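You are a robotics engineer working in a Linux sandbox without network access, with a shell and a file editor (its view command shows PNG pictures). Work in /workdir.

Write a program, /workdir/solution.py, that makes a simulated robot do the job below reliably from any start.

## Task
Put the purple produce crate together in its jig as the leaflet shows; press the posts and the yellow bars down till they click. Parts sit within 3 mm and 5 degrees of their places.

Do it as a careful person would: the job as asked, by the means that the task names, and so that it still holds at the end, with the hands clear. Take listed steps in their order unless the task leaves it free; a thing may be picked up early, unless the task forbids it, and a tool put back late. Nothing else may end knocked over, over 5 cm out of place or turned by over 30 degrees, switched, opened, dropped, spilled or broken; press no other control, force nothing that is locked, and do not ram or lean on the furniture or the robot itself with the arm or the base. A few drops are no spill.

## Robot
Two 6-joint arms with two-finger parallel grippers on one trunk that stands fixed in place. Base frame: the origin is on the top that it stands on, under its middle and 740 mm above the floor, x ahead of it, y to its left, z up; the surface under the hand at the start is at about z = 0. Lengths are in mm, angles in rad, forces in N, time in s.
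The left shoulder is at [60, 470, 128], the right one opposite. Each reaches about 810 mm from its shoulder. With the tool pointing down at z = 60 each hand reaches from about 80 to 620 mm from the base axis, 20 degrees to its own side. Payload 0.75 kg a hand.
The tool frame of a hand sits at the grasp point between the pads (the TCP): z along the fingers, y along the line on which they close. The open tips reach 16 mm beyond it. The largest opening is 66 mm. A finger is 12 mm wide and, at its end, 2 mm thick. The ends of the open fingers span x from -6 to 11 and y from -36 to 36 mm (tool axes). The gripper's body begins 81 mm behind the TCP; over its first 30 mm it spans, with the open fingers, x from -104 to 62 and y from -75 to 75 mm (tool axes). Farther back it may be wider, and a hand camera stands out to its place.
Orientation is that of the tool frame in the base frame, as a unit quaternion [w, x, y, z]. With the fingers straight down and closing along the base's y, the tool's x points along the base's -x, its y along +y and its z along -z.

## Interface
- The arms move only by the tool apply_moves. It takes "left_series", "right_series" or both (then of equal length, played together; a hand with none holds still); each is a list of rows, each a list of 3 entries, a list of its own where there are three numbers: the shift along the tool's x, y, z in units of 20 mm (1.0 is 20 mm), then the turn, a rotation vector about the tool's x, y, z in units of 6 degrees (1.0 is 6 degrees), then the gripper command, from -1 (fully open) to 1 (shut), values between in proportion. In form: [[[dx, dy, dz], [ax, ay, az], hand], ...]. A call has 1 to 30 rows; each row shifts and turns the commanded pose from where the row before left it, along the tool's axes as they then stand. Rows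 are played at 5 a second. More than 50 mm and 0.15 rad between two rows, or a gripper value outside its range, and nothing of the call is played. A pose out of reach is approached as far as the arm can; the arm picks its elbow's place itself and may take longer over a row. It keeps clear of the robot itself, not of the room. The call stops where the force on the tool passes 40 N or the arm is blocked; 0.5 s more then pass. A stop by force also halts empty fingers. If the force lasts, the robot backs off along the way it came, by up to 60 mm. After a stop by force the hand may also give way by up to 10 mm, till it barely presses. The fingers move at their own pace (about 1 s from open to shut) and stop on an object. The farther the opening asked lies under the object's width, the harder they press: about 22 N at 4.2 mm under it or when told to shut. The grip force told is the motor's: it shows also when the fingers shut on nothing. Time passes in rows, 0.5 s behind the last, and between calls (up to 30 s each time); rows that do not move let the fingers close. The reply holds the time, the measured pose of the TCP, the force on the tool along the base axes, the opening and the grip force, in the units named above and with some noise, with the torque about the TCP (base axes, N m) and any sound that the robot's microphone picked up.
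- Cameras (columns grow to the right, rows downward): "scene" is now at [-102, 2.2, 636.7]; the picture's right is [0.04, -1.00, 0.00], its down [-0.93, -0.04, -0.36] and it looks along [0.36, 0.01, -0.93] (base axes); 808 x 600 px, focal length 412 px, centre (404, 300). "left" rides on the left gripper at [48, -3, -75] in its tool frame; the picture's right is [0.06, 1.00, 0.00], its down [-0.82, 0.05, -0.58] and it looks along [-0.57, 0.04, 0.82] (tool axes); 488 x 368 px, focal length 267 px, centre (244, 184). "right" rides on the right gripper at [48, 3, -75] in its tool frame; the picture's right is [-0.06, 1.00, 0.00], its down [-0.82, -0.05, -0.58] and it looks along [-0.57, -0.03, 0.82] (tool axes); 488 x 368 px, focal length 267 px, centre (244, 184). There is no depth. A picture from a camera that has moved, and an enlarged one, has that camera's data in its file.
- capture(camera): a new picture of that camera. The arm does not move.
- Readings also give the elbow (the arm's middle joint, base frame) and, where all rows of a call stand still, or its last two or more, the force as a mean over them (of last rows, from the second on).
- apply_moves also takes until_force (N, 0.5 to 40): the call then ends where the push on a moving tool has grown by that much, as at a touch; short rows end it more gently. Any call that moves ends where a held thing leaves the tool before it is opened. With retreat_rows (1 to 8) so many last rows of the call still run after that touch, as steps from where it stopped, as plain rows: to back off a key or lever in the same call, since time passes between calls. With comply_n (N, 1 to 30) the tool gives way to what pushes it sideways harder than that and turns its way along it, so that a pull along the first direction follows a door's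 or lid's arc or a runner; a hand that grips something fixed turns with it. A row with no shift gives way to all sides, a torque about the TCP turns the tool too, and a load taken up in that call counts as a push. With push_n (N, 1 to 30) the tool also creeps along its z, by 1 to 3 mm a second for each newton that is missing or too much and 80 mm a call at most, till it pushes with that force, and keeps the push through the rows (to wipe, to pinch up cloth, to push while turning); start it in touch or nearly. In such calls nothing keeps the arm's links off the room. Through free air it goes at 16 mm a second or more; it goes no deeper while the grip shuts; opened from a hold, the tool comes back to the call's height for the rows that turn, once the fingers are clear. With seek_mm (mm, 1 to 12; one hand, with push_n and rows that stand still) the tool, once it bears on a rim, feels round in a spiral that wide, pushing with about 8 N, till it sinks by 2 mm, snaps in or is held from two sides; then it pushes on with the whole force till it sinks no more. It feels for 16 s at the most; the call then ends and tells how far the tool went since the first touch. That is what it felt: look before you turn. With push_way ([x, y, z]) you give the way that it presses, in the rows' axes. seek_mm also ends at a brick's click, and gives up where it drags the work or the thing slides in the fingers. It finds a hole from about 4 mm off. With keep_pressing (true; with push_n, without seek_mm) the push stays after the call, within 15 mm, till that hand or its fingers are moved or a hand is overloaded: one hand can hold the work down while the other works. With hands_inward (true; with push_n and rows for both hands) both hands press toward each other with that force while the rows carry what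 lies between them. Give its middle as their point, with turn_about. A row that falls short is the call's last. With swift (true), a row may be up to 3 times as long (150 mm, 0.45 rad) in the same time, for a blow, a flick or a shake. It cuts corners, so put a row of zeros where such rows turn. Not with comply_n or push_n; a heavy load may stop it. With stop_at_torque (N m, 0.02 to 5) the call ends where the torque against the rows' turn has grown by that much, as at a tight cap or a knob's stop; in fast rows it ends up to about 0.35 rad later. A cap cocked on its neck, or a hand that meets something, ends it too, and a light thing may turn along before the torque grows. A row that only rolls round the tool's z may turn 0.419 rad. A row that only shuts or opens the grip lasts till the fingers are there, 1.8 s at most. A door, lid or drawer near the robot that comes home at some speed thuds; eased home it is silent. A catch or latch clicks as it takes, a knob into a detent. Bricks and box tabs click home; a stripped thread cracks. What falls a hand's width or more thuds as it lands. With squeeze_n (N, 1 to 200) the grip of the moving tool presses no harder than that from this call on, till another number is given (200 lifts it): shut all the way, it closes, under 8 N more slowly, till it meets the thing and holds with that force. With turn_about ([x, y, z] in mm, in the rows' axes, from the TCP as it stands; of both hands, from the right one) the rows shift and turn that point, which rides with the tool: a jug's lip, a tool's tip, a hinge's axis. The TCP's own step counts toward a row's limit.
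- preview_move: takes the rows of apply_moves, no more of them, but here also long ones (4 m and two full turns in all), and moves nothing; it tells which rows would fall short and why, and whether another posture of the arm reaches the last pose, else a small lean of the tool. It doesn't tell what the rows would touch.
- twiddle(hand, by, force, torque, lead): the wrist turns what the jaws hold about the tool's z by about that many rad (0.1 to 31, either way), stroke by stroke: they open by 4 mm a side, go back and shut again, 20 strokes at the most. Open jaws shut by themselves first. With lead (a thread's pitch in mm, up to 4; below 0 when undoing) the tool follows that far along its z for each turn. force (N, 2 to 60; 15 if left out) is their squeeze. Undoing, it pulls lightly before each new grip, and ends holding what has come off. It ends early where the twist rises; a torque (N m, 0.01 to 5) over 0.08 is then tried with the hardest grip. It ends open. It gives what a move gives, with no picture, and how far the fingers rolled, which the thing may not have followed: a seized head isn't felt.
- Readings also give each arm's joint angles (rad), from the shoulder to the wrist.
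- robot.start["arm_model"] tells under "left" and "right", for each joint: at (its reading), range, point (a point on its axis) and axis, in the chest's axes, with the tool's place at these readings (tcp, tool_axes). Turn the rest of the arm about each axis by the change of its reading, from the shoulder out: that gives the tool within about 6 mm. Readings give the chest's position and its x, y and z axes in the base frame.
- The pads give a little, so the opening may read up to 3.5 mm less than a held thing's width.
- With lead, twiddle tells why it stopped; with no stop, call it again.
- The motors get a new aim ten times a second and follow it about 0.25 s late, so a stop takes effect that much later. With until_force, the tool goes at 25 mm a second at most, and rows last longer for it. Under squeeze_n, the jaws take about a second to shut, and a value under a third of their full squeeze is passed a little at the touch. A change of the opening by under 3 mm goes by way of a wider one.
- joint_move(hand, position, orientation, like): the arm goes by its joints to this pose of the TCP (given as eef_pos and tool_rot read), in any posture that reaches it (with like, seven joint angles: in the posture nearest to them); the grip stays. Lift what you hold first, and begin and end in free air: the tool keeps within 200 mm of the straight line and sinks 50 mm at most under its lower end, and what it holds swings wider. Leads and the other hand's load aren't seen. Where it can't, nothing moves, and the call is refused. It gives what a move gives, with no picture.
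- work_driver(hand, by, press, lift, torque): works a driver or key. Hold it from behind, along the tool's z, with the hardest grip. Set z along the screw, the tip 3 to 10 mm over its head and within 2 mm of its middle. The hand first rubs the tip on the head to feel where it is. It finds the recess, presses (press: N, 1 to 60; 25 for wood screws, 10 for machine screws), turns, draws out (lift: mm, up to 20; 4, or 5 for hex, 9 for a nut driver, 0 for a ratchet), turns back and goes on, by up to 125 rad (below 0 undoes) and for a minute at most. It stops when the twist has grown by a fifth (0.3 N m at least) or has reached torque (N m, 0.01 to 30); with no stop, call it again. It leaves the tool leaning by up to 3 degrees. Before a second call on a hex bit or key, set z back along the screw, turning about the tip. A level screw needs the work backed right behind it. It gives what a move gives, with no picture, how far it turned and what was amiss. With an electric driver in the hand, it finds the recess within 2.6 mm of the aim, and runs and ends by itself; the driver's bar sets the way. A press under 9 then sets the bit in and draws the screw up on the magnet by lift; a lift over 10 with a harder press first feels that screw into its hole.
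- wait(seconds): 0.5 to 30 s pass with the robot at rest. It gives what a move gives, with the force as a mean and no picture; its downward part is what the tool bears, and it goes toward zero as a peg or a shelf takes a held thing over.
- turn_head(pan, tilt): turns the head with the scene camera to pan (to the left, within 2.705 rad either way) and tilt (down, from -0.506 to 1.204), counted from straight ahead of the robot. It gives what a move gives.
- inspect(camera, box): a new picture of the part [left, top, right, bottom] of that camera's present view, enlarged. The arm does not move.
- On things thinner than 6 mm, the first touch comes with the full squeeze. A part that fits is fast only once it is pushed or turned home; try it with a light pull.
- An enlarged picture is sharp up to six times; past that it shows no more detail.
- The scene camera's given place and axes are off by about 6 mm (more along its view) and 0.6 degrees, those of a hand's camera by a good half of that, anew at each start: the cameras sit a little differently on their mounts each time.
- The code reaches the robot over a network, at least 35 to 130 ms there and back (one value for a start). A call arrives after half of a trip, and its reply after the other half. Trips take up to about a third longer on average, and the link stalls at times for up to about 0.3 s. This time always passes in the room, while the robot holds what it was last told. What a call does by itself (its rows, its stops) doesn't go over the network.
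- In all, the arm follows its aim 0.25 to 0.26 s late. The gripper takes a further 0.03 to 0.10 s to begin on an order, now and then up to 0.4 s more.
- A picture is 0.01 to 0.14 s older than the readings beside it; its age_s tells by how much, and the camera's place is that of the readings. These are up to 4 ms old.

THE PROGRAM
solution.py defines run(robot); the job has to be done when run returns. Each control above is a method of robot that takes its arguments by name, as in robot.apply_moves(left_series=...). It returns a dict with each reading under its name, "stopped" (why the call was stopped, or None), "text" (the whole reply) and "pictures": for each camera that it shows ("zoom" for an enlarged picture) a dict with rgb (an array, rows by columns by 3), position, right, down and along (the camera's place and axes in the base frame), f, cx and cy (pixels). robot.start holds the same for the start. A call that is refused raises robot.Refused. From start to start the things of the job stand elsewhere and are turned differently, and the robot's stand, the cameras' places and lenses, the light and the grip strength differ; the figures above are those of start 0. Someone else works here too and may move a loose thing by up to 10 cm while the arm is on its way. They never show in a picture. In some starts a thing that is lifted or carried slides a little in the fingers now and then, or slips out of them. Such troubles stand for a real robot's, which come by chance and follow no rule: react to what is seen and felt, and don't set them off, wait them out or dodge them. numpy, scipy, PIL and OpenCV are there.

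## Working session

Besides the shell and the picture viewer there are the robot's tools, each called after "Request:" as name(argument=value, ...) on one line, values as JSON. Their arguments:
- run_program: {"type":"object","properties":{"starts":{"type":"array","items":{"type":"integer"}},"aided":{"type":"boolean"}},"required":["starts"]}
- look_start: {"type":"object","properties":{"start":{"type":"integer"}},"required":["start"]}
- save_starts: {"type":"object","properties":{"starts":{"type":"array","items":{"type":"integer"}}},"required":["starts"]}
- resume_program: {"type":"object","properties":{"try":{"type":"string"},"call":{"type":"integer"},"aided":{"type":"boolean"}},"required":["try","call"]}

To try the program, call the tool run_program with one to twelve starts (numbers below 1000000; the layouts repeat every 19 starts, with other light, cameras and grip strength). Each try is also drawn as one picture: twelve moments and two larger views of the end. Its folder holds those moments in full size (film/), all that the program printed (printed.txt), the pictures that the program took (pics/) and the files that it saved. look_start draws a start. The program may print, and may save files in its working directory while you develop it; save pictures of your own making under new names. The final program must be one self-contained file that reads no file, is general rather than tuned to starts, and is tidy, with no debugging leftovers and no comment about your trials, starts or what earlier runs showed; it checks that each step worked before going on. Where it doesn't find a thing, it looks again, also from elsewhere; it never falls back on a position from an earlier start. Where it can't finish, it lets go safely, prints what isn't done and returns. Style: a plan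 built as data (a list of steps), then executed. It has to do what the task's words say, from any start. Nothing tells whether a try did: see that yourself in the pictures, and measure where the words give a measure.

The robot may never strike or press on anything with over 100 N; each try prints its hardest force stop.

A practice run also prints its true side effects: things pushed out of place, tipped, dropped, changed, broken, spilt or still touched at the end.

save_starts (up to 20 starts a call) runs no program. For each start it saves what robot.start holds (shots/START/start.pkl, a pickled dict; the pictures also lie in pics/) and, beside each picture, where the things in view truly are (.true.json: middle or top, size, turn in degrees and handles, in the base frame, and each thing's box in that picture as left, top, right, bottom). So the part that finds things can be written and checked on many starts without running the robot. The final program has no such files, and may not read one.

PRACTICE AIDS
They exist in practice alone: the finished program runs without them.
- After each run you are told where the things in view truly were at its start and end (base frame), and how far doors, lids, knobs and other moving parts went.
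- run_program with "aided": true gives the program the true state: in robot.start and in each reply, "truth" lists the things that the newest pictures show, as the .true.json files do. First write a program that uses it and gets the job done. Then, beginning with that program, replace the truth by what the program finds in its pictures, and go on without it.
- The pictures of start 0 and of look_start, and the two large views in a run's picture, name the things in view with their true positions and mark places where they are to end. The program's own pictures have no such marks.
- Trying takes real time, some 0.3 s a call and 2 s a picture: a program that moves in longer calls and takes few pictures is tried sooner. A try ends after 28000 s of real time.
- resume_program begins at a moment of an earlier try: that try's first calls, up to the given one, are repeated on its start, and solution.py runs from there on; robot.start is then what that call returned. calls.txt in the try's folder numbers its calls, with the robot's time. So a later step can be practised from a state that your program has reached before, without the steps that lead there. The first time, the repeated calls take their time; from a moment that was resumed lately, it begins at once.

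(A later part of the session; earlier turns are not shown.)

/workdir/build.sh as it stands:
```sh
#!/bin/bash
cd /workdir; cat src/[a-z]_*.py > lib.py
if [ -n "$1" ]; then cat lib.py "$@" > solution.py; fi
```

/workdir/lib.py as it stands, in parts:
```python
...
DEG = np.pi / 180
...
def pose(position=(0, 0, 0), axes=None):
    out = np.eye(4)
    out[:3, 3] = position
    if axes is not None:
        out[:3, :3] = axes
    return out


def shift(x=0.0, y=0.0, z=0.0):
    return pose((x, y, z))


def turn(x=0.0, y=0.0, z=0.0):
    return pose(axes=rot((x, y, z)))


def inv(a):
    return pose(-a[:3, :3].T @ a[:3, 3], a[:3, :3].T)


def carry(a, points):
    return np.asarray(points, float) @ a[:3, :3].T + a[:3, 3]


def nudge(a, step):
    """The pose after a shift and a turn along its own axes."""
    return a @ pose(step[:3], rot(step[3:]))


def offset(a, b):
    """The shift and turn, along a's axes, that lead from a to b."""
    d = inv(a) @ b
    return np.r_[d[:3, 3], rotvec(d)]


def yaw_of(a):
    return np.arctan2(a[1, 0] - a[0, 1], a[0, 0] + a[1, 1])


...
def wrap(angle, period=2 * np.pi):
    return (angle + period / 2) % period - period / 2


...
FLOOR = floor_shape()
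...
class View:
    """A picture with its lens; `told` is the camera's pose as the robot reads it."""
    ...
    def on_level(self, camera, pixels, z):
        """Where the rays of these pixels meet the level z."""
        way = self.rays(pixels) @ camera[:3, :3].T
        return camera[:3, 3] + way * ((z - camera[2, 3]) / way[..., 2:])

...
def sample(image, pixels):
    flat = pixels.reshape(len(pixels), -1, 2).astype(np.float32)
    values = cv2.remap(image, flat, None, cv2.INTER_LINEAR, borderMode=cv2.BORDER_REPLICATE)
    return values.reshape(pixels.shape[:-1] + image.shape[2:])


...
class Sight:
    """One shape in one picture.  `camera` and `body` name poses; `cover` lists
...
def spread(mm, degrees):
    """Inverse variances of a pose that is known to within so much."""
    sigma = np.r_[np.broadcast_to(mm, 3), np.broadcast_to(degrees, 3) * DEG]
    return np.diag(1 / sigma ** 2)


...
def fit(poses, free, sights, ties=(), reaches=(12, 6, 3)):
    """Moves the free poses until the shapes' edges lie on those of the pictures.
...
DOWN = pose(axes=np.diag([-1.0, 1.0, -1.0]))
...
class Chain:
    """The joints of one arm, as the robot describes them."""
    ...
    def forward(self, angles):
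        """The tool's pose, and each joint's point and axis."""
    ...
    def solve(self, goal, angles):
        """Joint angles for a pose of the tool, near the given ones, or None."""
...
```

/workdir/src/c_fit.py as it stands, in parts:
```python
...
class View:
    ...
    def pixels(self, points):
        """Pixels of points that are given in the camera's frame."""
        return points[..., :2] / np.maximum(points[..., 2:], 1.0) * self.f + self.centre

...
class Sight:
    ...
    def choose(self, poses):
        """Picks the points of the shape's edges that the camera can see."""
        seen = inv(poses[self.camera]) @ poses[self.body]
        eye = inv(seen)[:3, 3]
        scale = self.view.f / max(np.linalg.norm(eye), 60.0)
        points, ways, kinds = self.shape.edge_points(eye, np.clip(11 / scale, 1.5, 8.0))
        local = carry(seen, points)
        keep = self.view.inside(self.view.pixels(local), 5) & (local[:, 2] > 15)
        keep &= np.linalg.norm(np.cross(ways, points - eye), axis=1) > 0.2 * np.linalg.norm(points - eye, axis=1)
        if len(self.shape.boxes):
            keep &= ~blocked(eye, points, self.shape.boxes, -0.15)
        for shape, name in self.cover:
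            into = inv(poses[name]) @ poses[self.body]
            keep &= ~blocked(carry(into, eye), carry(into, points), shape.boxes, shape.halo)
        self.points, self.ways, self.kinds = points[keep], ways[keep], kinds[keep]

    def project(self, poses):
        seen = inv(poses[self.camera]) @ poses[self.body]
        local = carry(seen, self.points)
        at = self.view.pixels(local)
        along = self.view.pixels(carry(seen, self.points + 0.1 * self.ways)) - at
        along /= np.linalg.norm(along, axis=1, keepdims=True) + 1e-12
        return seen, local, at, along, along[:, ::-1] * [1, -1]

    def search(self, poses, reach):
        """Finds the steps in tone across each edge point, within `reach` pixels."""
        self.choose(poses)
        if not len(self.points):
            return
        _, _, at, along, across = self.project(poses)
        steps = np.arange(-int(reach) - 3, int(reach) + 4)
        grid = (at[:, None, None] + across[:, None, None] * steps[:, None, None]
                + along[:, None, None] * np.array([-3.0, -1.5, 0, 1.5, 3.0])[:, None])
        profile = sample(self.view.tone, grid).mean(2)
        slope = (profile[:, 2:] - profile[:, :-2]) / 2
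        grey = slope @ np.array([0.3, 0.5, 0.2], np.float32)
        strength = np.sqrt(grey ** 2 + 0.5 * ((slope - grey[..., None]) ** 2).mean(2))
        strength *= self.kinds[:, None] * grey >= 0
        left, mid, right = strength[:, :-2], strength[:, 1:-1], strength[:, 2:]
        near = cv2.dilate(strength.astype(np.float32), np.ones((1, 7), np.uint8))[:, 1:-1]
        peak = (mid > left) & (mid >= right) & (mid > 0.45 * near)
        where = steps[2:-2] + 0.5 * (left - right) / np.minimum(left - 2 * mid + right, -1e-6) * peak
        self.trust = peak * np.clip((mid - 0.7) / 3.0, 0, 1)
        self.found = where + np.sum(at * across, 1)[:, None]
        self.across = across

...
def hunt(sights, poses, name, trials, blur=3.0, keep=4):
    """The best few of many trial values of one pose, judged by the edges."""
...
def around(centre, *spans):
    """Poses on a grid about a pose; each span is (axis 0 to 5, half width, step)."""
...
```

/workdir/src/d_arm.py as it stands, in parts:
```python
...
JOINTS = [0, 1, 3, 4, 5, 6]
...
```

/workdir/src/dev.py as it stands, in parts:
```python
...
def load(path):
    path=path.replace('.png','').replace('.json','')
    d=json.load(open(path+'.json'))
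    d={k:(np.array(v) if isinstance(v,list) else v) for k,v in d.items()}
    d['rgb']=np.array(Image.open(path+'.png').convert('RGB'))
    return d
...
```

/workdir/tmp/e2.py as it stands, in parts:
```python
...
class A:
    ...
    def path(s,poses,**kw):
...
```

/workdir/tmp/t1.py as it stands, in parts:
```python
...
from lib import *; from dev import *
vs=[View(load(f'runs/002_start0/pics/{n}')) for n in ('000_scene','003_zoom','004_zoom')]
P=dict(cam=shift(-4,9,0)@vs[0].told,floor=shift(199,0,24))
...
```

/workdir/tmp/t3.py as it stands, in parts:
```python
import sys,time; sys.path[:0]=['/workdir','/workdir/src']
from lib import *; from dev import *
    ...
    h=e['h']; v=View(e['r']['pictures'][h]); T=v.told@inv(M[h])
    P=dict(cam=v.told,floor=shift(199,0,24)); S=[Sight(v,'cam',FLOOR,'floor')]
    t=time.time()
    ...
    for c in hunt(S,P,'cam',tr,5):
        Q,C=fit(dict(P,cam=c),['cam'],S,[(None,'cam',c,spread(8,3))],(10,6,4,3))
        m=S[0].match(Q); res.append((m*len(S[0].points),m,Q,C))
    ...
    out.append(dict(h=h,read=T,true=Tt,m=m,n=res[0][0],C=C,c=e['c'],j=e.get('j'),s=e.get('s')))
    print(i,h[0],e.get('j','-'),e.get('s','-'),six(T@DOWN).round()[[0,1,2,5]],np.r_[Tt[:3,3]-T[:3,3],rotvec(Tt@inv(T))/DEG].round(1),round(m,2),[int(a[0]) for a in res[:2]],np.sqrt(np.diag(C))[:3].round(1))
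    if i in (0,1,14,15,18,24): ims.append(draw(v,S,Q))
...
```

View /workdir/tmp/a.png

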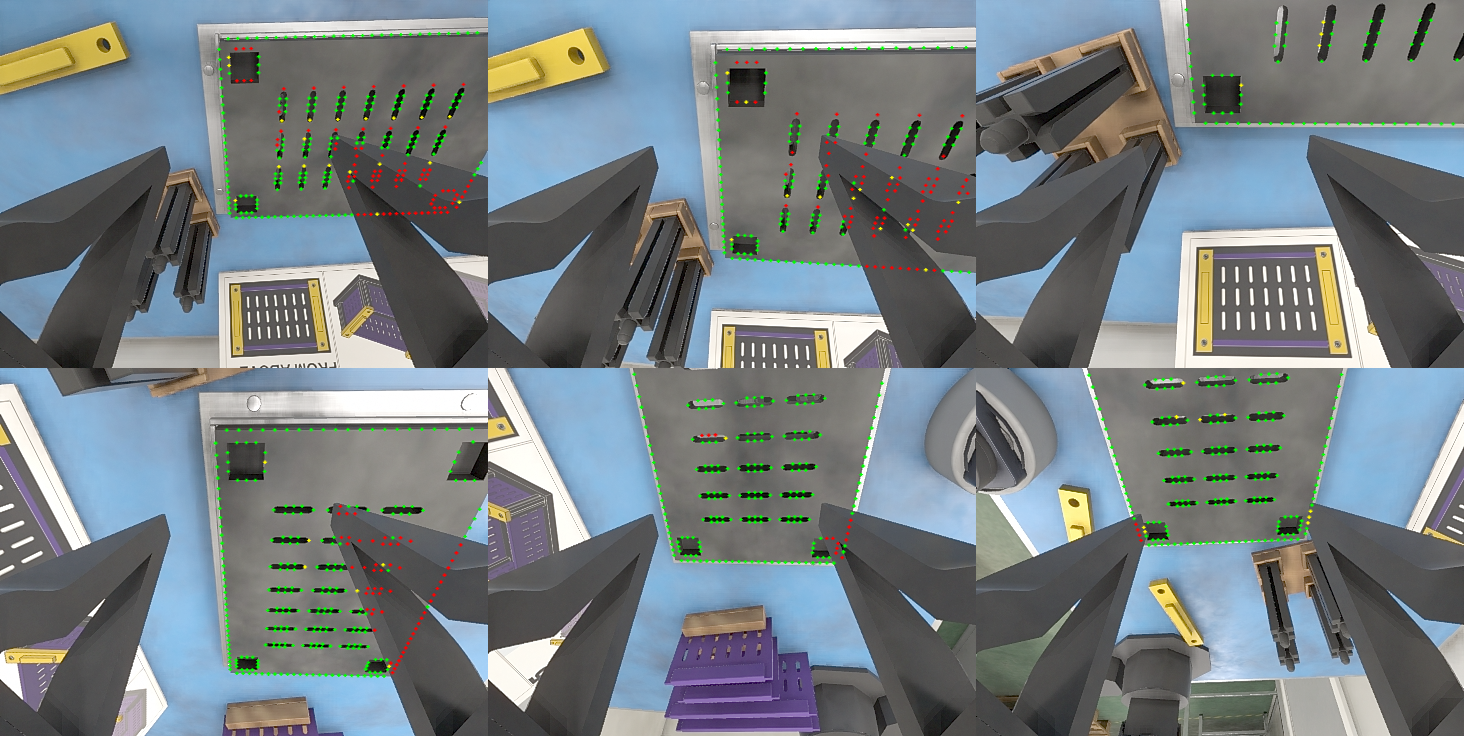

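```bash
cd /workdir; cat > tmp/t4.py <<'EOF'
import sys; sys.path[:0]=['/workdir','/workdir/src']
from lib import *; from dev import *
vs=[View(load(f'runs/002_start0/pics/{n}')) for n in ('000_scene','003_zoom','004_zoom')]
P=dict(cam=shift(-4,9,0)@vs[0].told,floor=shift(199,0,24))
S=[Sight(v,'cam',FLOOR,'floor') for v in vs]
P,C=fit(P,['cam'],S,[(None,'cam',vs[0].told,spread(8,1))],(8,6,4,3,3))
cam=P['cam']; np.save('tmp/cam0.npy',cam)
v=vs[2]
def prof(v,a,b,zs):
    n=int(np.hypot(*np.subtract(b,a)))+1
    pts=np.linspace(a,b,n); g=sample(v.rgb.astype(np.float32),pts[:,None])[:,0].mean(1)
    d=np.gradient(g)
    for i in range(1,n-1):
        if abs(d[i])>4 and abs(d[i])>=abs(d[i-1]) and abs(d[i])>abs(d[i+1]):
            print(pts[i].round(),round(float(d[i])),*[(v.on_level(cam,pts[i],z)-[199,0,0]).round(1) for z in zs])
    print()
prof(v,(400,450),(400,590),(24,14,12,10,4,0))
prof(v,(630,200),(760,200),(24,14,12,10,4,0))
prof(vs[1],(200,350),(60,350),(24,14,12,10,4,0))
prof(v,(550,310),(550,450),(24,12,10,8))
prof(v,(480,400),(640,400),(24,12,10,8))
EOF
python3 tmp/t4.py
```

```text
[400. 474.] -10 [-95.  -83.5  24. ] [-91.7 -84.9  14. ] [-91.  -85.2  12. ] [-90.4 -85.4  10. ] [-88.4 -86.3   4. ] [-87.1 -86.8   0. ]
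[400. 499.] 14 [-100.1  -83.3   24. ] [-96.9 -84.8  14. ] [-96.3 -85.   12. ] [-95.6 -85.3  10. ] [-93.7 -86.2   4. ] [-92.5 -86.7   0. ]
[400. 502.] 59 [-100.7  -83.3   24. ] [-97.6 -84.7  14. ] [-96.9 -85.   12. ] [-96.3 -85.3  10. ] [-94.4 -86.2   4. ] [-93.1 -86.7   0. ]
[400. 511.] 27 [-102.6  -83.3   24. ] [-99.4 -84.7  14. ] [-98.8 -85.   12. ] [-98.2 -85.3  10. ] [-96.3 -86.1   4. ] [-95.  -86.7   0. ]
[400. 516.] -64 [-103.6  -83.3   24. ] [-100.5  -84.7   14. ] [-99.8 -85.   12. ] [-99.2 -85.2  10. ] [-97.3 -86.1   4. ] [-96.1 -86.7   0. ]
[400. 519.] -10 [-104.2  -83.3   24. ] [-101.1  -84.7   14. ] [-100.5  -85.    12. ] [-99.8 -85.2  10. ] [-98.  -86.1   4. ] [-96.7 -86.6   0. ]
[400. 524.] -6 [-105.2  -83.2   24. ] [-102.1  -84.6   14. ] [-101.5  -84.9   12. ] [-100.9  -85.2   10. ] [-99.  -86.1   4. ] [-97.8 -86.6   0. ]
[400. 527.] 35 [-105.8  -83.2   24. ] [-102.7  -84.6   14. ] [-102.1  -84.9   12. ] [-101.5  -85.2   10. ] [-99.6 -86.    4. ] [-98.4 -86.6   0. ]
[400. 532.] 10 [-106.9  -83.2   24. ] [-103.8  -84.6   14. ] [-103.2  -84.9   12. ] [-102.6  -85.2   10. ] [-100.7  -86.     4. ] [-99.5 -86.6   0. ]
[400. 557.] 18 [-111.9  -83.1   24. ] [-108.9  -84.5   14. ] [-108.3  -84.8   12. ] [-107.7  -85.1   10. ] [-105.9  -85.9    4. ] [-104.7  -86.5    0. ]
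[400. 561.] -66 [-112.8  -83.1   24. ] [-109.8  -84.5   14. ] [-109.2  -84.8   12. ] [-108.6  -85.    10. ] [-106.8  -85.9    4. ] [-105.6  -86.5    0. ]
[400. 566.] 15 [-113.8  -83.1   24. ] [-110.8  -84.5   14. ] [-110.2  -84.7   12. ] [-109.6  -85.    10. ] [-107.8  -85.9    4. ] [-106.6  -86.4    0. ]

[649. 200.] 38 [ -35.2 -134.9   24. ] [ -30.9 -137.2   14. ] [ -30.1 -137.6   12. ] [ -29.3 -138.1   10. ] [ -26.7 -139.4    4. ] [ -25.  -140.3    0. ]
[656. 200.] -19 [ -35.2 -136.4   24. ] [ -30.9 -138.6   14. ] [ -30.1 -139.1   12. ] [ -29.2 -139.5   10. ] [ -26.7 -140.9    4. ] [ -25.  -141.8    0. ]
[659. 200.] 25 [ -35.1 -137.    24. ] [ -30.9 -139.2   14. ] [ -30.  -139.7   12. ] [ -29.2 -140.1   10. ] [ -26.6 -141.5    4. ] [ -24.9 -142.4    0. ]
[676. 200.] 4 [ -35.  -140.4   24. ] [ -30.8 -142.7   14. ] [ -29.9 -143.2   12. ] [ -29.1 -143.6   10. ] [ -26.5 -145.     4. ] [ -24.8 -146.     0. ]
[720. 200.] -23 [ -34.8 -149.3   24. ] [ -30.5 -151.7   14. ] [ -29.7 -152.2   12. ] [ -28.8 -152.7   10. ] [ -26.3 -154.2    4. ] [ -24.6 -155.2    0. ]

[152. 350.] 30 [ 32.8 135.   24. ] [ 38.1 137.1  14. ] [ 39.2 137.5  12. ] [ 40.3 138.   10. ] [ 43.5 139.2   4. ] [ 45.6 140.1   0. ]
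[145. 350.] -14 [ 32.7 136.5  24. ] [ 38.1 138.6  14. ] [ 39.1 139.   12. ] [ 40.2 139.5  10. ] [ 43.4 140.8   4. ] [ 45.6 141.6   0. ]
[142. 350.] 9 [ 32.7 137.1  24. ] [ 38.1 139.3  14. ] [ 39.1 139.7  12. ] [ 40.2 140.1  10. ] [ 43.4 141.4   4. ] [ 45.5 142.3   0. ]
[126. 350.] 5 [ 32.6 140.5  24. ] [ 38.  142.7  14. ] [ 39.  143.2  12. ] [ 40.1 143.6  10. ] [ 43.3 144.9   4. ] [ 45.4 145.8   0. ]
[ 83. 350.] -20 [ 32.4 149.6  24. ] [ 37.7 152.   14. ] [ 38.8 152.5  12. ] [ 39.9 152.9  10. ] [ 43.1 154.4   4. ] [ 45.2 155.3   0. ]

[550. 324.] -28 [ -62.6 -114.    24. ] [ -58.1 -116.3   12. ] [ -57.3 -116.7   10. ] [ -56.5 -117.     8. ]
[550. 348.] 12 [ -67.7 -113.8   24. ] [ -63.3 -116.1   12. ] [ -62.5 -116.5   10. ] [ -61.8 -116.8    8. ]
[550. 442.] 21 [ -87.5 -113.1   24. ] [ -83.4 -115.3   12. ] [ -82.7 -115.7   10. ] [ -82.  -116.1    8. ]

[495. 400.] -18 [ -79.  -102.5   24. ] [ -74.8 -104.6   12. ] [ -74.1 -104.9   10. ] [ -73.4 -105.3    8. ]
[607. 400.] -8 [ -78.4 -124.6   24. ] [ -74.1 -127.1   12. ] [ -73.4 -127.5   10. ] [ -72.7 -128.     8. ]
[622. 400.] 21 [ -78.3 -127.6   24. ] [ -74.  -130.1   12. ] [ -73.3 -130.6   10. ] [ -72.6 -131.     8. ]
```

```bash
cd /workdir; cat > src/b_shapes.py <<'EOF'

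# ---------------------------------------------------------------- shapes of the parts

NONE = (0.0, 0.0, 0.0)


def edge(start, end, dark=NONE, facing=NONE):
    """A straight edge.  `dark` points to its darker side, if that is known; with
    `facing`, it counts only for an eye on that side of it."""
    return start, end, dark, facing


class Shape:
    """Edges to look for, and boxes that hide what lies behind them."""

    def __init__(self, edges=(), boxes=(), halo=1.0):
        self.edges = np.array(edges, float).reshape(-1, 4, 3)
        self.boxes = np.array(boxes, float).reshape(-1, 2, 3)
        self.halo = halo

    def edge_points(self, eye, pitch):
        """Points along the edges, with each edge's direction and darker side."""
        edges = self.edges[np.sum(self.edges[:, 3] * (eye - self.edges[:, 0]), 1) >= 0]
        way = edges[:, 1] - edges[:, 0]
        length = np.linalg.norm(way, axis=1)
        counts = np.maximum(np.round(length / pitch).astype(int), 1)
        index = np.repeat(np.arange(len(counts)), counts)
        share = (np.arange(len(index)) - np.repeat(np.cumsum(counts) - counts, counts) + 1) / (counts[index] + 1)
        return edges[index, 0] + way[index] * share[:, None], (way / length[:, None])[index], edges[index, 2]


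def sides(x, y, half_x, half_y, z):
    """The sides of a level rectangle: from, to and the way inward."""
    corners = np.array([(x + a * half_x, y + b * half_y, z) for a, b in ((1, 1), (-1, 1), (-1, -1), (1, -1))], float)
    return [(corners[i - 1], corners[i], np.cross((0, 0, 1), np.sign(corners[i] - corners[i - 1]))) for i in range(4)]


FLOOR_TOP = 24.0
SOCKET_DEPTH = 14.0
SOCKETS = [(x, y) for x in (75, -75) for y in (115, -115)]


def floor_shape():
    """Origin in the middle of the top face, the long side along y."""
    edges = [edge(a, b, inward, inward) for a, b, inward in sides(0, 0, 95, 135, 0)]
    edges += [edge(a, b, NONE, inward) for a, b, inward in sides(0, 0, 107, 154, -20)]
    for x, y in SOCKETS:
        edges += [edge(a, b, inward) for a, b, inward in sides(x, y, 12.5, 12.5, 0)]
    for x in (-40, 0, 40):
        for y in np.linspace(-80, 80, 7):
            for a, b, inward in sides(x, y, 12, 3, 0)[1::2] + sides(x, y, 14.8, 1, 0)[::2]:
                edges += [edge(a, b, inward, inward), edge(a, b, NONE, -inward)]
    return Shape(edges, [((-95, -135, -20), (95, 135, 0))])


FLOOR = floor_shape()


def hand_shape(opening):
    """What of the hand hides things from a camera, in the tool's frame."""
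    half, boxes = opening / 2, [((-104, -78, -135), (30, 78, -81)), ((-45, -45, -260), (45, 45, -135))]
    for low, high, front, back, thick in ((4, 17, 8, -7, 5), (-10, 4, 11, -9, 8), (-25, -10, 15, -12, 12),
                                          (-40, -25, 19, -15, 17), (-60, -40, 23, -19, 22), (-81, -60, 28, -24, 28)):
        boxes += [((back, half - 1, low), (front, half + thick, high)), ((back, -half - thick, low), (front, 1 - half, high))]
    return Shape(boxes=boxes, halo=1.5)

EOF
python3 - <<'EOF'
s=open('/workdir/src/c_fit.py').read()
s=s.replace("points, ways, kinds = self.shape","points, ways, darks = self.shape")
s=s.replace("self.points, self.ways, self.kinds = points[keep], ways[keep], kinds[keep]","self.points, self.ways, self.darks = points[keep], ways[keep], darks[keep]")
s=s.replace("        _, _, at, along, across = self.project(poses)\n","        seen, _, at, along, across = self.project(poses)\n        darker = np.sum((self.view.pixels(carry(seen, self.points + 0.1 * self.darks)) - at) * across, 1)\n")
s=s.replace("strength *= self.kinds[:, None] * grey >= 0","strength *= darker[:, None] * grey <= 0")
open('/workdir/src/c_fit.py','w').write(s)
s=open('/workdir/tmp/t3.py').read()
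s=s.replace("P=dict(cam=v.told,floor=shift(199,0,24)); S=[Sight(v,'cam',FLOOR,'floor')]","P=dict(cam=v.told,floor=shift(199,0,24),tool=T); S=[Sight(v,'cam',FLOOR,'floor',[(hand_shape(66),'tool')])]")
s=s.replace("fit(dict(P,cam=c),['cam'],S,[(None,'cam',c,spread(8,3))]","fit(dict(P,cam=c,tool=c@inv(M[h])),['cam','tool'],S,[(None,'cam',c,spread(8,3)),('tool','cam',M[h],spread(.01,.01))]")
s=s.replace("    print(i,h[0]","    if 0: print(i,h[0]")
s=s.replace("C=C,","C=C[:6,:6],M=M[h],model=st['arm_model'][h],chest=st['chest position'],")
open('/workdir/tmp/t3.py','w').write(s)
EOF
./build.sh; python3 tmp/t3.py 004_start0 004_start4; cat > tmp/t5.py <<'EOF'
import sys,time; sys.path[:0]=['/workdir','/workdir/src']
from lib import *; from dev import *
from scipy.optimize import least_squares
def grav(ch,q):
    T,p,a=ch.forward(q)
    ms=[(1,0.8,(p[1]+p[2])/2),(2,0.9,(p[2]+p[4])/2),(4,0.3,p[4]+T[:3,2]*40),(5,0.7,carry(T,(-15,0,-95)))]
    return np.array([sum(m*9.81e-3*np.cross(c-p[j],(0,0,-1))@a[j] for k,m,c in ms if k>=j) for j in range(6)])
for run in ('004_start0','004_start4'):
  D=pickle.load(open(f'tmp/cal_{run}.pkl','rb'))
  for h in ('right','left'):
    E=[e for e in D if e['h']==h and e['n']>60]
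    ch=Chain(E[0]['model'],pose(E[0]['chest']))
    for e in E:
        q0=ch.at.copy(); b=np.arctan2(e['read'][1,3]-ch.points[0,1],e['read'][0,3]-60); q0[0]=b*np.sign(ch.axes[0,2]); q0[5]=wrap(q0[0]-np.sign(ch.axes[0,2])*yaw_of(e['read']@DOWN))
        e['q']=ch.solve(e['read'],q0); e['g']=grav(ch,e['q']); e['L']=np.linalg.cholesky(np.linalg.inv(e['C']/25+np.diag(np.r_[[.2]*3,[.05*DEG]*3]**2))).T
    for flex in (0,1):
        def model(x,e): return nudge(ch.forward(e['q']+x[:6]*DEG+flex*np.r_[0,x[12:16],0]*DEG*e['g'])[0]@e['M'],x[6:12]*[1,1,1,DEG,DEG,DEG])
        def res(x): return np.concatenate([e['L']@offset(e['true']@e['M'],model(x,e)) for e in E]+[x/np.r_[[3]*6,[3]*3,[.35]*3,[2]*4]])
        s=least_squares(res,np.zeros(16),loss='soft_l1')
        R=np.array([six(inv(e['true'])@model(s.x,e)@inv(e['M'])) for e in E])
        print(run,h,len(E),s.x.round(2),'\n    rms',R.std(0),'max',np.abs(R).max(0))
    print('g range',np.min([e['g'] for e in E],0),np.max([e['g'] for e in E],0))
EOF
python3 tmp/t5.py
```

```text
004_start0 right 29 [ 1.05 -0.09  0.19 -1.87 -1.16  0.49 -1.99 -3.63 -6.48 -0.01 -0.03  0.01  0.    0.    0.    0.  ] 
    rms [0.93 0.63 0.52 0.14 0.23 0.05] max [2.32 2.38 1.17 0.4  0.55 0.12]
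004_start0 right 29 [ 1.06 -0.37  0.34 -1.84 -0.94  0.5  -1.93 -4.34 -5.26 -0.01 -0.05 -0.    0.03 -0.07 -0.37  0.59] 
    rms [0.91 0.69 0.53 0.12 0.2  0.06] max [2.09 2.57 1.   0.4  0.45 0.15]
g range [ 0.    5.62  3.93 -0.05 -0.21 -0.02] [0.   9.01 4.49 0.16 0.22 0.01]
004_start0 left 29 [ 1.88  0.36 -0.4  -4.76 -1.04  5.06  1.2  -0.42 -4.1  -0.07  0.15  0.04  0.    0.    0.    0.  ] 
    rms [0.65 1.02 0.97 0.33 0.15 0.07] max [1.78 3.27 2.62 1.1  0.34 0.18]
004_start0 left 29 [ 1.86  0.77 -0.52 -4.72 -1.33  5.07  1.18  0.69 -5.32 -0.1   0.15  0.04 -0.05  0.08 -0.21  0.56] 
    rms [0.62 0.99 0.82 0.32 0.15 0.06] max [1.94 3.24 2.29 1.06 0.37 0.15]
g range [ 0.    5.24  3.98 -0.07 -0.12 -0.01] [0.   8.39 4.38 0.22 0.11 0.01]
004_start4 right 29 [-0.78 -1.25  0.63  2.59 -0.28 -1.26 -0.89 -2.87  6.25  0.21  0.52  0.24  0.    0.    0.    0.  ] 
    rms [0.55 0.97 0.9  0.35 0.23 0.16] max [1.76 3.19 2.01 1.   0.52 0.23]
004_start4 right 29 [-0.79 -1.58  2.08  2.58 -0.04 -1.27 -0.87 -3.55  7.47  0.14  0.49  0.23  0.04 -0.39  0.8   1.21] 
    rms [0.56 0.97 0.83 0.34 0.2  0.16] max [1.75 3.24 1.77 0.98 0.49 0.23]
g range [ 0.    5.61  3.98 -0.06 -0.2  -0.02] [0.   8.97 4.5  0.16 0.23 0.02]
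004_start4 left 29 [-0.27 -0.99  0.24  2.83 -0.59 -3.69  0.86  0.71  0.66 -0.07 -0.32 -0.15  0.    0.    0.    0.  ] 
    rms [1.   0.75 0.61 0.23 0.37 0.09] max [3.01 2.07 1.6  0.62 1.23 0.25]
004_start4 left 29 [-0.32 -1.12 -0.76  2.82 -0.47 -3.75  0.8   0.38  1.18 -0.2  -0.31 -0.14  0.02  0.22  1.   -0.35] 
    rms [1.01 0.73 0.67 0.23 0.35 0.11] max [2.65 1.77 1.66 0.61 1.07 0.26]
g range [ 0.    5.5   4.01 -0.07 -0.11 -0.01] [0.   8.58 4.37 0.22 0.11 0.01]
```

```bash
cd /workdir; cat > tmp/t6.py <<'EOF'
import sys,time; sys.path[:0]=['/workdir','/workdir/src']
from lib import *; from dev import *
for run in ('004_start0','004_start4'):
  D=pickle.load(open(f'tmp/cal_{run}.pkl','rb'))
  for h in ('right','left'):
    E=[e for e in D if e['h']==h]
    ch=Chain(E[0]['model'],pose(E[0]['chest']))
    out=np.zeros((2,6))
    for i,e in enumerate(E[:24]):
        q0=ch.at.copy(); b=np.arctan2(e['read'][1,3]-ch.points[0,1],e['read'][0,3]-60); q0[0]=b*np.sign(ch.axes[0,2]); q0[5]=wrap(q0[0]-np.sign(ch.axes[0,2])*yaw_of(e['read']@DOWN))
        q=ch.solve(e['read'],q0); c=ch.solve(e['c'],q)
        if e['j'] is not None: out[(1-e['s'])//2,e['j']]=(c-q)[e['j']]*1000
        elif run=='004_start0' and h=='right': print(q,((c-q)*1000).round(1))
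    print(run,h,'c-q mrad, coming down / up',out.round(1).tolist())
EOF
python3 tmp/t6.py
```

```text
[1.35 0.   1.69 0.04 1.45 1.32] [-12.8   1.6 -31.4  22.   12.7  -9.3]
[1.36 0.12 1.76 0.03 1.37 1.33] [ -6.8   4.5  -9.4  13.1   1.9 -18.2]
[ 1.04  0.26  1.56 -0.    1.37  1.01] [ -6.  -11.8  11.2  17.2   0.2 -10.8]
[ 1.03  0.23  1.61  0.    1.32 -0.57] [ -3.7   0.3  -4.1  15.5   3.4 -13. ]
[ 1.4   0.05  1.85 -0.07  1.24 -0.12] [ 1.3  0.   1.3 16.2 -7.1 -0.4]
[1.18 0.07 1.6  0.02 1.48 0.41] [ -8.1  -3.  -14.   16.1  -0.1  -2.4]
[ 1.3   0.46  1.04 -0.06  1.63 -0.27] [ -2.1  -4.3 -17.1  14.7   1.7  -6.2]
[ 1.44  0.49  0.98 -0.05  1.77 -0.21] [ -3.   -2.  -19.8  19.8   6.8   2.8]
[ 1.22  0.43  1.12 -0.15  1.43 -0.32] [ -3.  -28.8  -6.7  17.1   3.6 -10.7]
[ 1.28  0.52  1.18 -0.01  1.49  1.27] [ -3.  -10.3 -15.3  21.3  11.   -8.2]
[ 1.46  0.33  1.48 -0.08  1.19  1.5 ] [ -7.2  -5.8 -10.1  16.9  -0.1  -6.6]
[1.41 0.43 1.1  0.05 1.51 1.36] [ -5.5   2.2 -30.3  19.6   6.8  -6.9]
004_start0 right c-q mrad, coming down / up [[-7.4, -22.6, -17.5, 17.5, -4.2, -14.4], [-2.8, -1.9, 6.3, 19.6, 8.9, -5.1]]
004_start0 left c-q mrad, coming down / up [[-4.4, -18.7, -14.4, 12.1, 0.8, -13.4], [1.2, 1.8, -1.9, 15.4, 8.1, -7.1]]
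004_start4 right c-q mrad, coming down / up [[-8.6, -20.7, -8.7, 11.9, -9.0, -9.7], [-0.6, -2.0, 9.9, 11.6, 3.8, 3.7]]
004_start4 left c-q mrad, coming down / up [[-7.5, -7.2, -7.1, 6.9, 0.2, -13.0], [1.9, 13.1, -0.2, 9.7, 5.8, -6.1]]
```

```bash
cd /workdir; cat >> src/d_arm.py <<'EOF'

class Trouble(Exception):
    """A step that did not work out."""


class Arm:
    """One arm.  Poses are true poses of the tool, as far as the pictures have
    shown them; `command` alone is in the robot's own terms."""

    SLACK = np.array([0.012, 0.026, 0.028, 0.006, 0.016, 0.016])  # spans the joints' friction, rad

    def __init__(self, robot, side):
        self.robot, self.side, self.sign = robot, side, 1 if side == "left" else -1
        start = robot.start
        self.chain = Chain(start["arm_model"][side], pose(start["chest position"], np.array(start["chest axes"]).T))
        self.note(start)
        self.command, self.grip = self.read, -1.0
        self.mount = inv(self.read) @ View(start["pictures"][side]).told
        # Errors of the joints' zeros, of the tool's place on the wrist and of the shoulder's place.
        self.errors = np.zeros(18)
        self.doubt = np.diag(np.r_[np.array([1.5, 1.5, 1.5, 3, 3, 3]) * DEG, 2, 2, 3, [0.4 * DEG] * 3,
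                                   5, 5, 1, 0.1 * DEG, 0.1 * DEG, 0.6 * DEG] ** 2)
        self.local = np.eye(4)

    # -- what the readings and the pictures say

    def note(self, reply):
        w, x, y, z = reply[self.side + "_tool_rot"]
        self.read = pose(reply[self.side + "_eef_pos"], Rotation.from_quat([x, y, z, w]).as_matrix())
        joints = np.array(reply[self.side + "_joint angles"])[JOINTS]
        solved = self.chain.solve(self.read, joints)
        self.angles = joints if solved is None or np.abs(solved - joints).max() > 0.05 else solved
        self.opening = reply[self.side + "_opening"]
        self.force = np.array(reply[self.side + "_wrist_force"])
        self.reply = reply

    def model(self, angles, errors):
        return nudge(nudge(np.eye(4), errors[12:]) @ self.chain.forward(angles + errors[:6])[0], errors[6:12])

    def pose_at(self, angles):
        return self.model(angles, self.errors) @ self.local

    @property
    def tool(self):
        return self.pose_at(self.angles)

    def slopes(self):
        here = self.model(self.angles, self.errors)
        return np.column_stack([offset(here, self.model(self.angles, self.errors + 1e-5 * e)) / 1e-5 for e in np.eye(18)])

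    def uncertainty(self):
        slopes = self.slopes()
        return slopes @ self.doubt @ slopes.T + np.linalg.inv(spread(1.5, 0.5))

    def learn(self, tool, covariance):
        """Takes in where a picture shows the tool to be now."""
        slopes = self.slopes()
        gain = self.doubt @ slopes.T @ np.linalg.inv(self.uncertainty() + covariance)
        self.errors = self.errors + gain @ offset(self.model(self.angles, self.errors), tool)
        self.doubt = self.doubt - gain @ slopes @ self.doubt
        self.local = inv(self.model(self.angles, self.errors)) @ tool

    def angles_for(self, goal, near=None):
        """Motor angles that put the tool at the goal, or None."""
        bare = inv(nudge(np.eye(4), self.errors[12:])) @ goal @ inv(self.local) @ inv(nudge(np.eye(4), self.errors[6:12]))
        angles = self.chain.solve(bare, self.guess(bare) if near is None else near + self.errors[:6])
        if angles is None:
            return None
        angles = angles - self.errors[:6]
        if near is None:
            angles[5] = wrap(angles[5])
        low, high = self.chain.limits.T
        return angles if np.all((angles > low + 0.08) & (angles < high - 0.08)) else None

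    def guess(self, goal):
        """A rough posture with the elbow up and the forearm not turned over."""
        wrist = carry(goal, (0, 0, -200)) - self.chain.points[1]
        angles = np.array([np.arctan2(wrist[1], wrist[0]) * np.sign(self.chain.axes[0, 2]), 0.0, 1.7, 0.0, 1.45, 0.0])
        angles[5] = offset(self.chain.forward(angles)[0], goal)[5] * np.sign(self.chain.axes[5] @ self.chain.tool[:3, 2])
        return angles

    # -- moving

    def play(self, commands, **options):
        """Sends commanded poses, a row each.  Returns why it stopped, or None."""
        for first in range(0, len(commands), 30):
            rows = []
            for command in commands[first:first + 30]:
                step = offset(self.command, command)
                rows.append([(step[:3] / 20).tolist(), (step[3:] / (6 * DEG)).tolist(), float(self.grip)])
                self.command = command
            self.note(self.robot.apply_moves(**{self.side + "_series": rows}, **options))
            if self.reply["stopped"]:
                self.command = self.read
                return self.reply["stopped"]
        return None

    def commanded(self):
        angles = self.chain.solve(self.command, self.angles)
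        return self.angles if angles is None else angles

    def line(self, start, end, pace):
        """Commands between two postures; the tool goes straight and turns as the joints do."""
        a, b = self.chain.forward(start)[0], self.chain.forward(end)[0]
        count = int(max(np.linalg.norm(b[:3, 3] - a[:3, 3]) / pace, np.abs(end - start).max() / 0.1)) + 1
        while True:
            commands = [a]
            for share in np.arange(1, count + 1) / count:
                turned = self.chain.forward(start + share * (end - start))[0]
                commands.append(pose(a[:3, 3] + share * (b[:3, 3] - a[:3, 3]), turned[:3, :3]))
            if max(np.linalg.norm(offset(p, q)[3:]) for p, q in zip(commands, commands[1:])) < 0.14:
                return commands[1:]
            count += 1 + count // 4

    def go(self, *goals, pace=30.0):
        """Through free air to these poses, one after the other."""
        commands, angles = [], self.commanded()
        for goal in goals:
            end = self.angles_for(goal)
            if end is None:
                raise Trouble(f"the {self.side} arm cannot reach {np.round(goal[:3, 3])}")
            commands += self.line(angles, end, pace)
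            angles = end
        stopped = self.play(commands)
        if stopped:
            raise Trouble(stopped)

    def settle(self, goal, within=0.5, rounds=5, point=(0, 0, 0)):
        """Brings the tool closely to a pose nearby.  Every joint comes in from
        the side from which it would go on downward, so that friction acts alike each time."""
        target = self.angles_for(goal, self.angles)
        lower = self.angles_for(shift(z=-10) @ goal, self.angles)
        if target is None or lower is None:
            raise Trouble(f"the {self.side} arm cannot reach {np.round(goal[:3, 3])}")
        lead = np.where(lower >= target, 1.0, -1.0) * self.SLACK
        aim = target + 0.3 * lead
        for _ in range(rounds):
            back = self.line(self.commanded(), aim - 1.2 * lead, 15.0)
            stopped = self.play(back + [self.chain.forward(aim - share * lead)[0] for share in (1.2, 0.6, 0.25, 0.08, 0, 0)])
            if stopped:
                raise Trouble(stopped)
            miss = offset(goal @ shift(*point), self.tool @ shift(*point))
            print('   settle', miss[:3].round(2), (miss[3:] / DEG).round(2), ((target - self.angles) * 1000).round(1))
            if np.linalg.norm(miss[:3]) < within and np.linalg.norm(miss[3:]) < within * DEG:
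                break
            aim = aim + 0.8 * (target - self.angles)

    def fingers(self, opening, **options):
        self.grip = 1 - opening / 33
        self.play([self.command], **options)

    def park(self):
        self.go(shift(250, 430 * self.sign, 260) @ DOWN)

EOF
cat > src/e_eyes.py <<'EOF'

# ---------------------------------------------------------------- looking

class Bench:
    """The robot, its cameras and what is known of the things on the table."""

    def __init__(self, robot):
        self.robot = robot
        self.arms = {side: Arm(robot, side) for side in ("left", "right")}
        self.lens = {name: View(picture) for name, picture in robot.start["pictures"].items()}
        self.poses = {"scene": self.lens["scene"].told}

    def view(self, camera, points=None, eye=None, margin=8):
        """A new picture, enlarged about these points if any are given."""
        if points is None:
            return View(self.robot.capture(camera=camera)["pictures"][camera])
        lens = self.lens[camera]
        at = lens.pixels(carry(inv(self.poses["scene"] if eye is None else eye), points))
        low, high = at.min(0) - margin, at.max(0) + margin
        size = lens.size * np.clip(((high - low) / lens.size).max(), 1 / 6, 1)
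        low = np.clip((low + high - size) / 2, 0, lens.size - size)
        box = [int(round(v)) for v in np.r_[low, low + size]]
        return View(self.robot.inspect(camera=camera, box=box)["pictures"]["zoom"])

    def find_floor(self):
        """Finds the crate's floor, and from it where the scene camera truly is."""
        whole = self.view("scene")
        poses = dict(self.poses, floor=shift(200, 0, FLOOR_TOP))
        sights = [Sight(whole, "scene", FLOOR, "floor")]
        trials = around(poses["floor"], (0, 100, 4), (1, 120, 4), (5, 12 * DEG, 2 * DEG))
        fits = [fit(dict(poses, floor=t), ["floor"], sights, [(None, "floor", t, spread(8, 1))], (6, 4, 3))[0]
                for t in hunt(sights, poses, "floor", trials)]
        poses = max(fits, key=sights[0].match)
        sights = [Sight(self.view("scene", carry(poses["floor"], [(x, y, 0) for x in (-110, 110) for y in ys])),
                        "scene", FLOOR, "floor") for ys in ((-155, 0), (0, 155))]
        level = shift(*poses["floor"][:2, 3], FLOOR_TOP) @ turn(z=yaw_of(poses["floor"]))
        ties = [(None, "floor", level, spread((50, 50, 0.01), (0.001, 0.001, 20))), (None, "scene", whole.told, spread(6, 0.6))]
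        poses = fit(poses, ["floor"], sights, reaches=(8, 4))[0]
        self.poses = fit(poses, ["floor", "scene"], sights, ties, (8, 4, 3, 3))[0]
        return min(s.match(self.poses) for s in sights)

    def find_hand(self, arm):
        """Finds the hand from its picture of the floor, knowing little beforehand."""
        view = self.view(arm.side)
        poses = dict(self.poses, tool=arm.tool, eye=arm.tool @ arm.mount)
        sights = [Sight(view, "eye", FLOOR, "floor", [(hand_shape(arm.opening), "tool")])]
        doubt = arm.uncertainty()
        wide = np.clip(3 * np.sqrt(np.diag(doubt))[3:], 1.5 * DEG, 10 * DEG)
        wrist = around(arm.tool @ shift(z=-200), (3, wide[0], 0.6 * DEG), (4, wide[1], 0.6 * DEG), (5, wide[2], 1.5 * DEG))
        fits = []
        for eye in hunt(sights, poses, "eye", wrist @ shift(z=200) @ arm.mount, 5):
            ties = [("tool", "eye", arm.mount, spread(0.01, 0.001)), (None, "tool", arm.tool, np.linalg.inv(doubt))]
            fits.append(fit(dict(poses, eye=eye, tool=eye @ inv(arm.mount)), ["tool", "eye"], sights, ties, (10, 6, 4, 3)))
        poses, covariance = max(fits, key=lambda f: sights[0].match(f[0]))
        match = sights[0].match(poses)
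        print('find_hand', arm.side, round(match, 2), len(sights[0].points), offset(arm.tool, poses['tool']).round(3))
        if match > 0.5:
            arm.learn(poses["tool"], covariance[:6, :6])
        return match > 0.5

    def calibrate(self, arm):
        floor = self.poses["floor"]
        for x, y, z, yaw in ((0, 90, 190, 90), (-60, 60, 190, 0), (-20, 120, 190, 45)):
            arm.go(floor @ shift(x, y * arm.sign, z) @ turn(z=-arm.sign * yaw * DEG) @ DOWN)
            self.find_hand(arm)

EOF
cat > tmp/e3.py <<'EOF'
import pickle
def truth(robot,name): return [t for t in robot.start['truth'] if t['name']==name]
def run(robot):
    b=Bench(robot); L,R=b.arms['left'],b.arms['right']
    for a in (L,R):
        r=robot.joint_move(hand=a.side,position=a.reply[a.side+'_eef_pos'],orientation=a.reply[a.side+'_tool_rot']); a.note(r); print(r['stopped'],offset(a.command,a.read).round(3))
        a.park()
    print('floor',b.find_floor(),b.poses['floor'])
    W=b.poses['floor']@shift(-199,0,-24)
    log={'poses':b.poses}
    def snap(name,cam,*a,**k):
        v=b.view(cam,*a,**k); log[name]=(v,{s:(x.tool,x.mount,x.opening) for s,x in b.arms.items()})
    for a in (L,R):
        for op in (66,30,0):
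            a.fingers(op)
            snap(f'f_{a.side}_{op}',a.side)
            snap(f'fz_{a.side}_{op}',a.side,np.array([(0,-40,20),(0,40,20),(15,0,-10)]),a.mount)
        a.fingers(66)
        b.calibrate(a); a.park()
    t=truth(robot,'corner post')[0]
    G=W@shift(*t['centre'][:2],95)@turn(z=wrap(t['yaw']*DEG,np.pi/2))@DOWN
    R.fingers(44)
    R.go(shift(z=140)@G,shift(z=60)@G); R.settle(shift(z=55)@G,0.1,6)
    snap('above',"right"); R.go(shift(z=5)@G,pace=10); R.settle(G); snap('at','right')
    R.fingers(0); print(R.reply['text']); snap('held','right')
    R.go(shift(z=150)@G,pace=12); snap('held2','right')
    snap('held3','right',np.array([(12,-20,100),(12,20,100),(12,0,-10)]),R.mount)
    for i,(tilt,yaw) in enumerate([(60,0),(60,45)]):
        T=shift(200,-120,260)@turn(x=tilt*DEG)@turn(z=(90+yaw)*DEG)@DOWN
        R.go(T)
        snap(f'post_a{i}','scene',carry(R.tool,[(0,0,-40),(0,0,100)]))
        snap(f'post_b{i}','scene',carry(R.tool,[(0,0,90)]))
    R.go(shift(z=150)@G)
    R.park()
    t=truth(robot,'short crate wall')[1]
    G=W@shift(*t['centre'][:2],95)@turn(z=t['yaw']*DEG)@DOWN
    L.fingers(34)
    L.go(shift(z=140)@G,shift(z=40)@G); snap('wabove','left'); L.go(shift(z=5)@G,pace=10); L.settle(G); snap('wat','left')
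    L.fingers(0); print(L.reply['text']); snap('wheld','left')
    L.go(shift(z=150)@G,pace=12); snap('wheld2','left')
    for i,(tilt,yaw) in enumerate([(0,-90),(-45,-90),(-60,0)]):
        T=shift(200,100,260)@(turn(y=-tilt*DEG) if yaw else turn(x=tilt*DEG))@turn(z=yaw*DEG)@DOWN
        L.go(T)
        snap(f'wall_a{i}','scene',carry(L.tool,[(x,0,z) for x in (-70,70) for z in (-10,90)]))
    pickle.dump({k:((dict(rgb=v[0].rgb,f=v[0].f,cx=v[0].centre[0]+.5,cy=v[0].centre[1]+.5,position=v[0].told[:3,3],right=v[0].told[:3,0],down=v[0].told[:3,1],along=v[0].told[:3,2]),v[1]) if k!='poses' else v) for k,v in log.items()},open('log.pkl','wb'))
EOF
./build.sh tmp/e3.py
```

```text
(no output)
```

Request:
run_program(starts=[0], aided=true)

```text
start 0: the program ran to its end; ended at 124 s after 90 calls; force stops 0; side effects: kd post is still touched; kd wall is still touched; picture: runs/005_start0/film.png
truly, at the start (base frame, mm): long crate wall middle [215.0, 388.0, 55.0], turned 13.0 degrees; long crate wall middle [224.0, 345.0, 55.0], turned 13.0 degrees; short crate wall middle [234.0, 302.0, 55.0], turned 13.0 degrees; short crate wall middle [243.0, 259.0, 55.0], turned 13.0 degrees; corner post middle [258.0, -189.0, 67.0], turned -76.0 degrees; corner post middle [319.0, -175.0, 67.0], turned -76.0 degrees; corner post middle [273.0, -250.0, 67.0], turned -76.0 degrees; corner post middle [333.0, -235.0, 67.0], turned -76.0 degrees; stacking bar middle [22.0, -153.0, 10.0], turned -15.0 degrees; stacking bar middle [122.0, -308.0, 10.0], turned 13.0 degrees; leaflet middle [507.0, 56.0, 133.0], turned -86.0 degrees; wall stand middle [229.0, 326.0, 15.0], turned -77.0 degrees; post block middle [296.0, -212.0, 10.0], turned -76.0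 degrees; crate floor middle [199.0, 0.0, 14.0], turned -90.0 degrees
truly, at the end (base frame, mm): long crate wall middle [214.0, 390.0, 55.0], turned 13.0 degrees; long crate wall middle [224.0, 347.0, 55.0], turned 13.0 degrees; short crate wall middle [233.0, 304.0, 55.0], turned 13.0 degrees; short crate wall middle [207.0, 71.0, 227.0], turned 0.0 degrees; corner post middle [251.0, -428.0, 230.0], turned -90.0 degrees; corner post middle [316.0, -176.0, 67.0], turned -75.0 degrees; corner post middle [272.0, -252.0, 67.0], turned -75.0 degrees; corner post middle [332.0, -236.0, 67.0], turned -75.0 degrees; stacking bar middle [22.0, -153.0, 10.0], turned -15.0 degrees; stacking bar middle [122.0, -308.0, 10.0], turned 13.0 degrees; crate floor middle [199.0, 0.0, 14.0], turned -90.0 degrees; wall stand middle [228.0, 328.0, 15.0], turned -77.0 degrees; post block middle [294.0, -214.0, 10.0], turned -75.0 degrees; leaflet middle [507.0, 56.0, 133.0], turned -86.0 degrees
  -0.8  -3. ]
   settle [ 1.04 -2.23  2.54] [ 0.32  0.42 -0.09] [ 3.2 -2.6 -6.2 -0.4 -0.5  5. ]
   settle [-0.59  1.74  0.45] [-0.2  -0.1   0.14] [-1.8 -3.1  2.4 -1.7  4.4 -3.5]
   settle [ 0.98 -0.13 -0.06] [ 0.03 -0.19  0.14] [-3.   3.9 -4.8  2.9  3.  -6.7]
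   settle [-0.92 -0.86 -0.86] [ 0.04 -0.08 -0.08] [ 2.8  1.2  1.7  1.5 -2.3  3.5]
time: 74.6
left_eef_pos: [250.7, 423.9, 254.3]
left_tool_rot: [-0.02, 0.033, 0.999, -0.037]
left_wrist_force: [-0.2, 0.2, -0.6]
left_mean force: [0.18, -0.29, -0.34]
left_torque: [0.02, 0.01, -0.03]
left_opening: 66.0
left_finger_force: 0.0
left_joint angles: [0.157, -0.515, 0.0, 1.97, 0.079, 1.719, 0.099]
left_elbow: [-34.5, 485.7, 416.0]
right_eef_pos: [261.7, -189.0, 91.9]
right_tool_rot: [-0.017, -0.114, 0.993, 0.004]
right_wrist_force: [1.2, 1.3, 4.0]
right_mean force: [0.55, 0.49, 2.69]
right_torque: [-0.01, 0.09, -0.04]
right_opening: 23.4
right_finger_force: 22.0
right_joint angles: [0.93, 0.068, 0.0, 1.958, 0.035, 1.134, 0.686]
right_elbow: [108.2, -406.0, 422.1]
right joints allow a turn about the tool's z of: [2.269, -3.665]
chest position: [-0.0, -0.0, 127.9]
chest axes: [[1.0, 0.0, 0.0], [0.0, 1.0, 0.0], [0.0, 0.0, 1.0]]
head pan, tilt: [0.038, 1.201]
   settle [2.13 2.46 4.64] [-0.67  0.34 -0.21] [ -2.7  -6.2 -11.1   0.4   4.2  -6.6]
   settle [0.75 1.49 1.94] [-0.35  0.28  0.1 ] [ 1.2 -2.9 -4.3 -1.6 -0.5  3.7]
   settle [-1.04 -1.08 -0.03] [ 0.2  -0.21  0.09] [ 0.3 -1.5  1.7  1.7  4.7  1.3]
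   settle [ 0.15  0.49 -0.63] [-0.17 -0.05  0.07] [-1.2  1.3  1.1  2.5 -4.5 -1.1]
   settle [-0.57  1.12  0.33] [-0.12  0.21  0.09] [ 5.3 -0.6 -0.6 -2.4 -2.4  7.8]
time: 111.1
left_eef_pos: [236.5, 260.9, 92.2]
left_tool_rot: [-0.036, -0.099, 0.994, -0.019]
left_wrist_force: [0.1, -0.2, 1.7]
left_mean force: [0.35, -0.5, 1.68]
left_torque: [-0.02, -0.05, 0.07]
left_opening: 7.6
left_finger_force: 21.9
left_joint angles: [0.812, -0.155, 0.0, 2.222, 0.091, 1.093, 0.967]
left_elbow: [67.4, 460.6, 433.0]
right_eef_pos: [256.5, -426.4, 254.8]
right_tool_rot: [-0.02, 0.004, 1.0, 0.011]
right_wrist_force: [1.8, 0.0, 0.1]
right_mean force: [1.97, 0.19, 0.33]
right_torque: [0.0, -0.04, 0.01]
right_opening: 23.3
right_finger_force: 22.2
right_joint angles: [0.19, -0.494, 0.0, 1.951, 0.03, 1.721, 0.199]
right_elbow: [-27.9, -485.4, 422.4]
left joints allow a turn about the tool's z of: [4.014, -2.094]
chest position: [-0.0, -0.0, 127.9]
chest axes: [[1.0, 0.0, 0.0], [0.0, 1.0, 0.0], [0.0, 0.0, 1.0]]
head pan, tilt: [0.038, 1.201]
```

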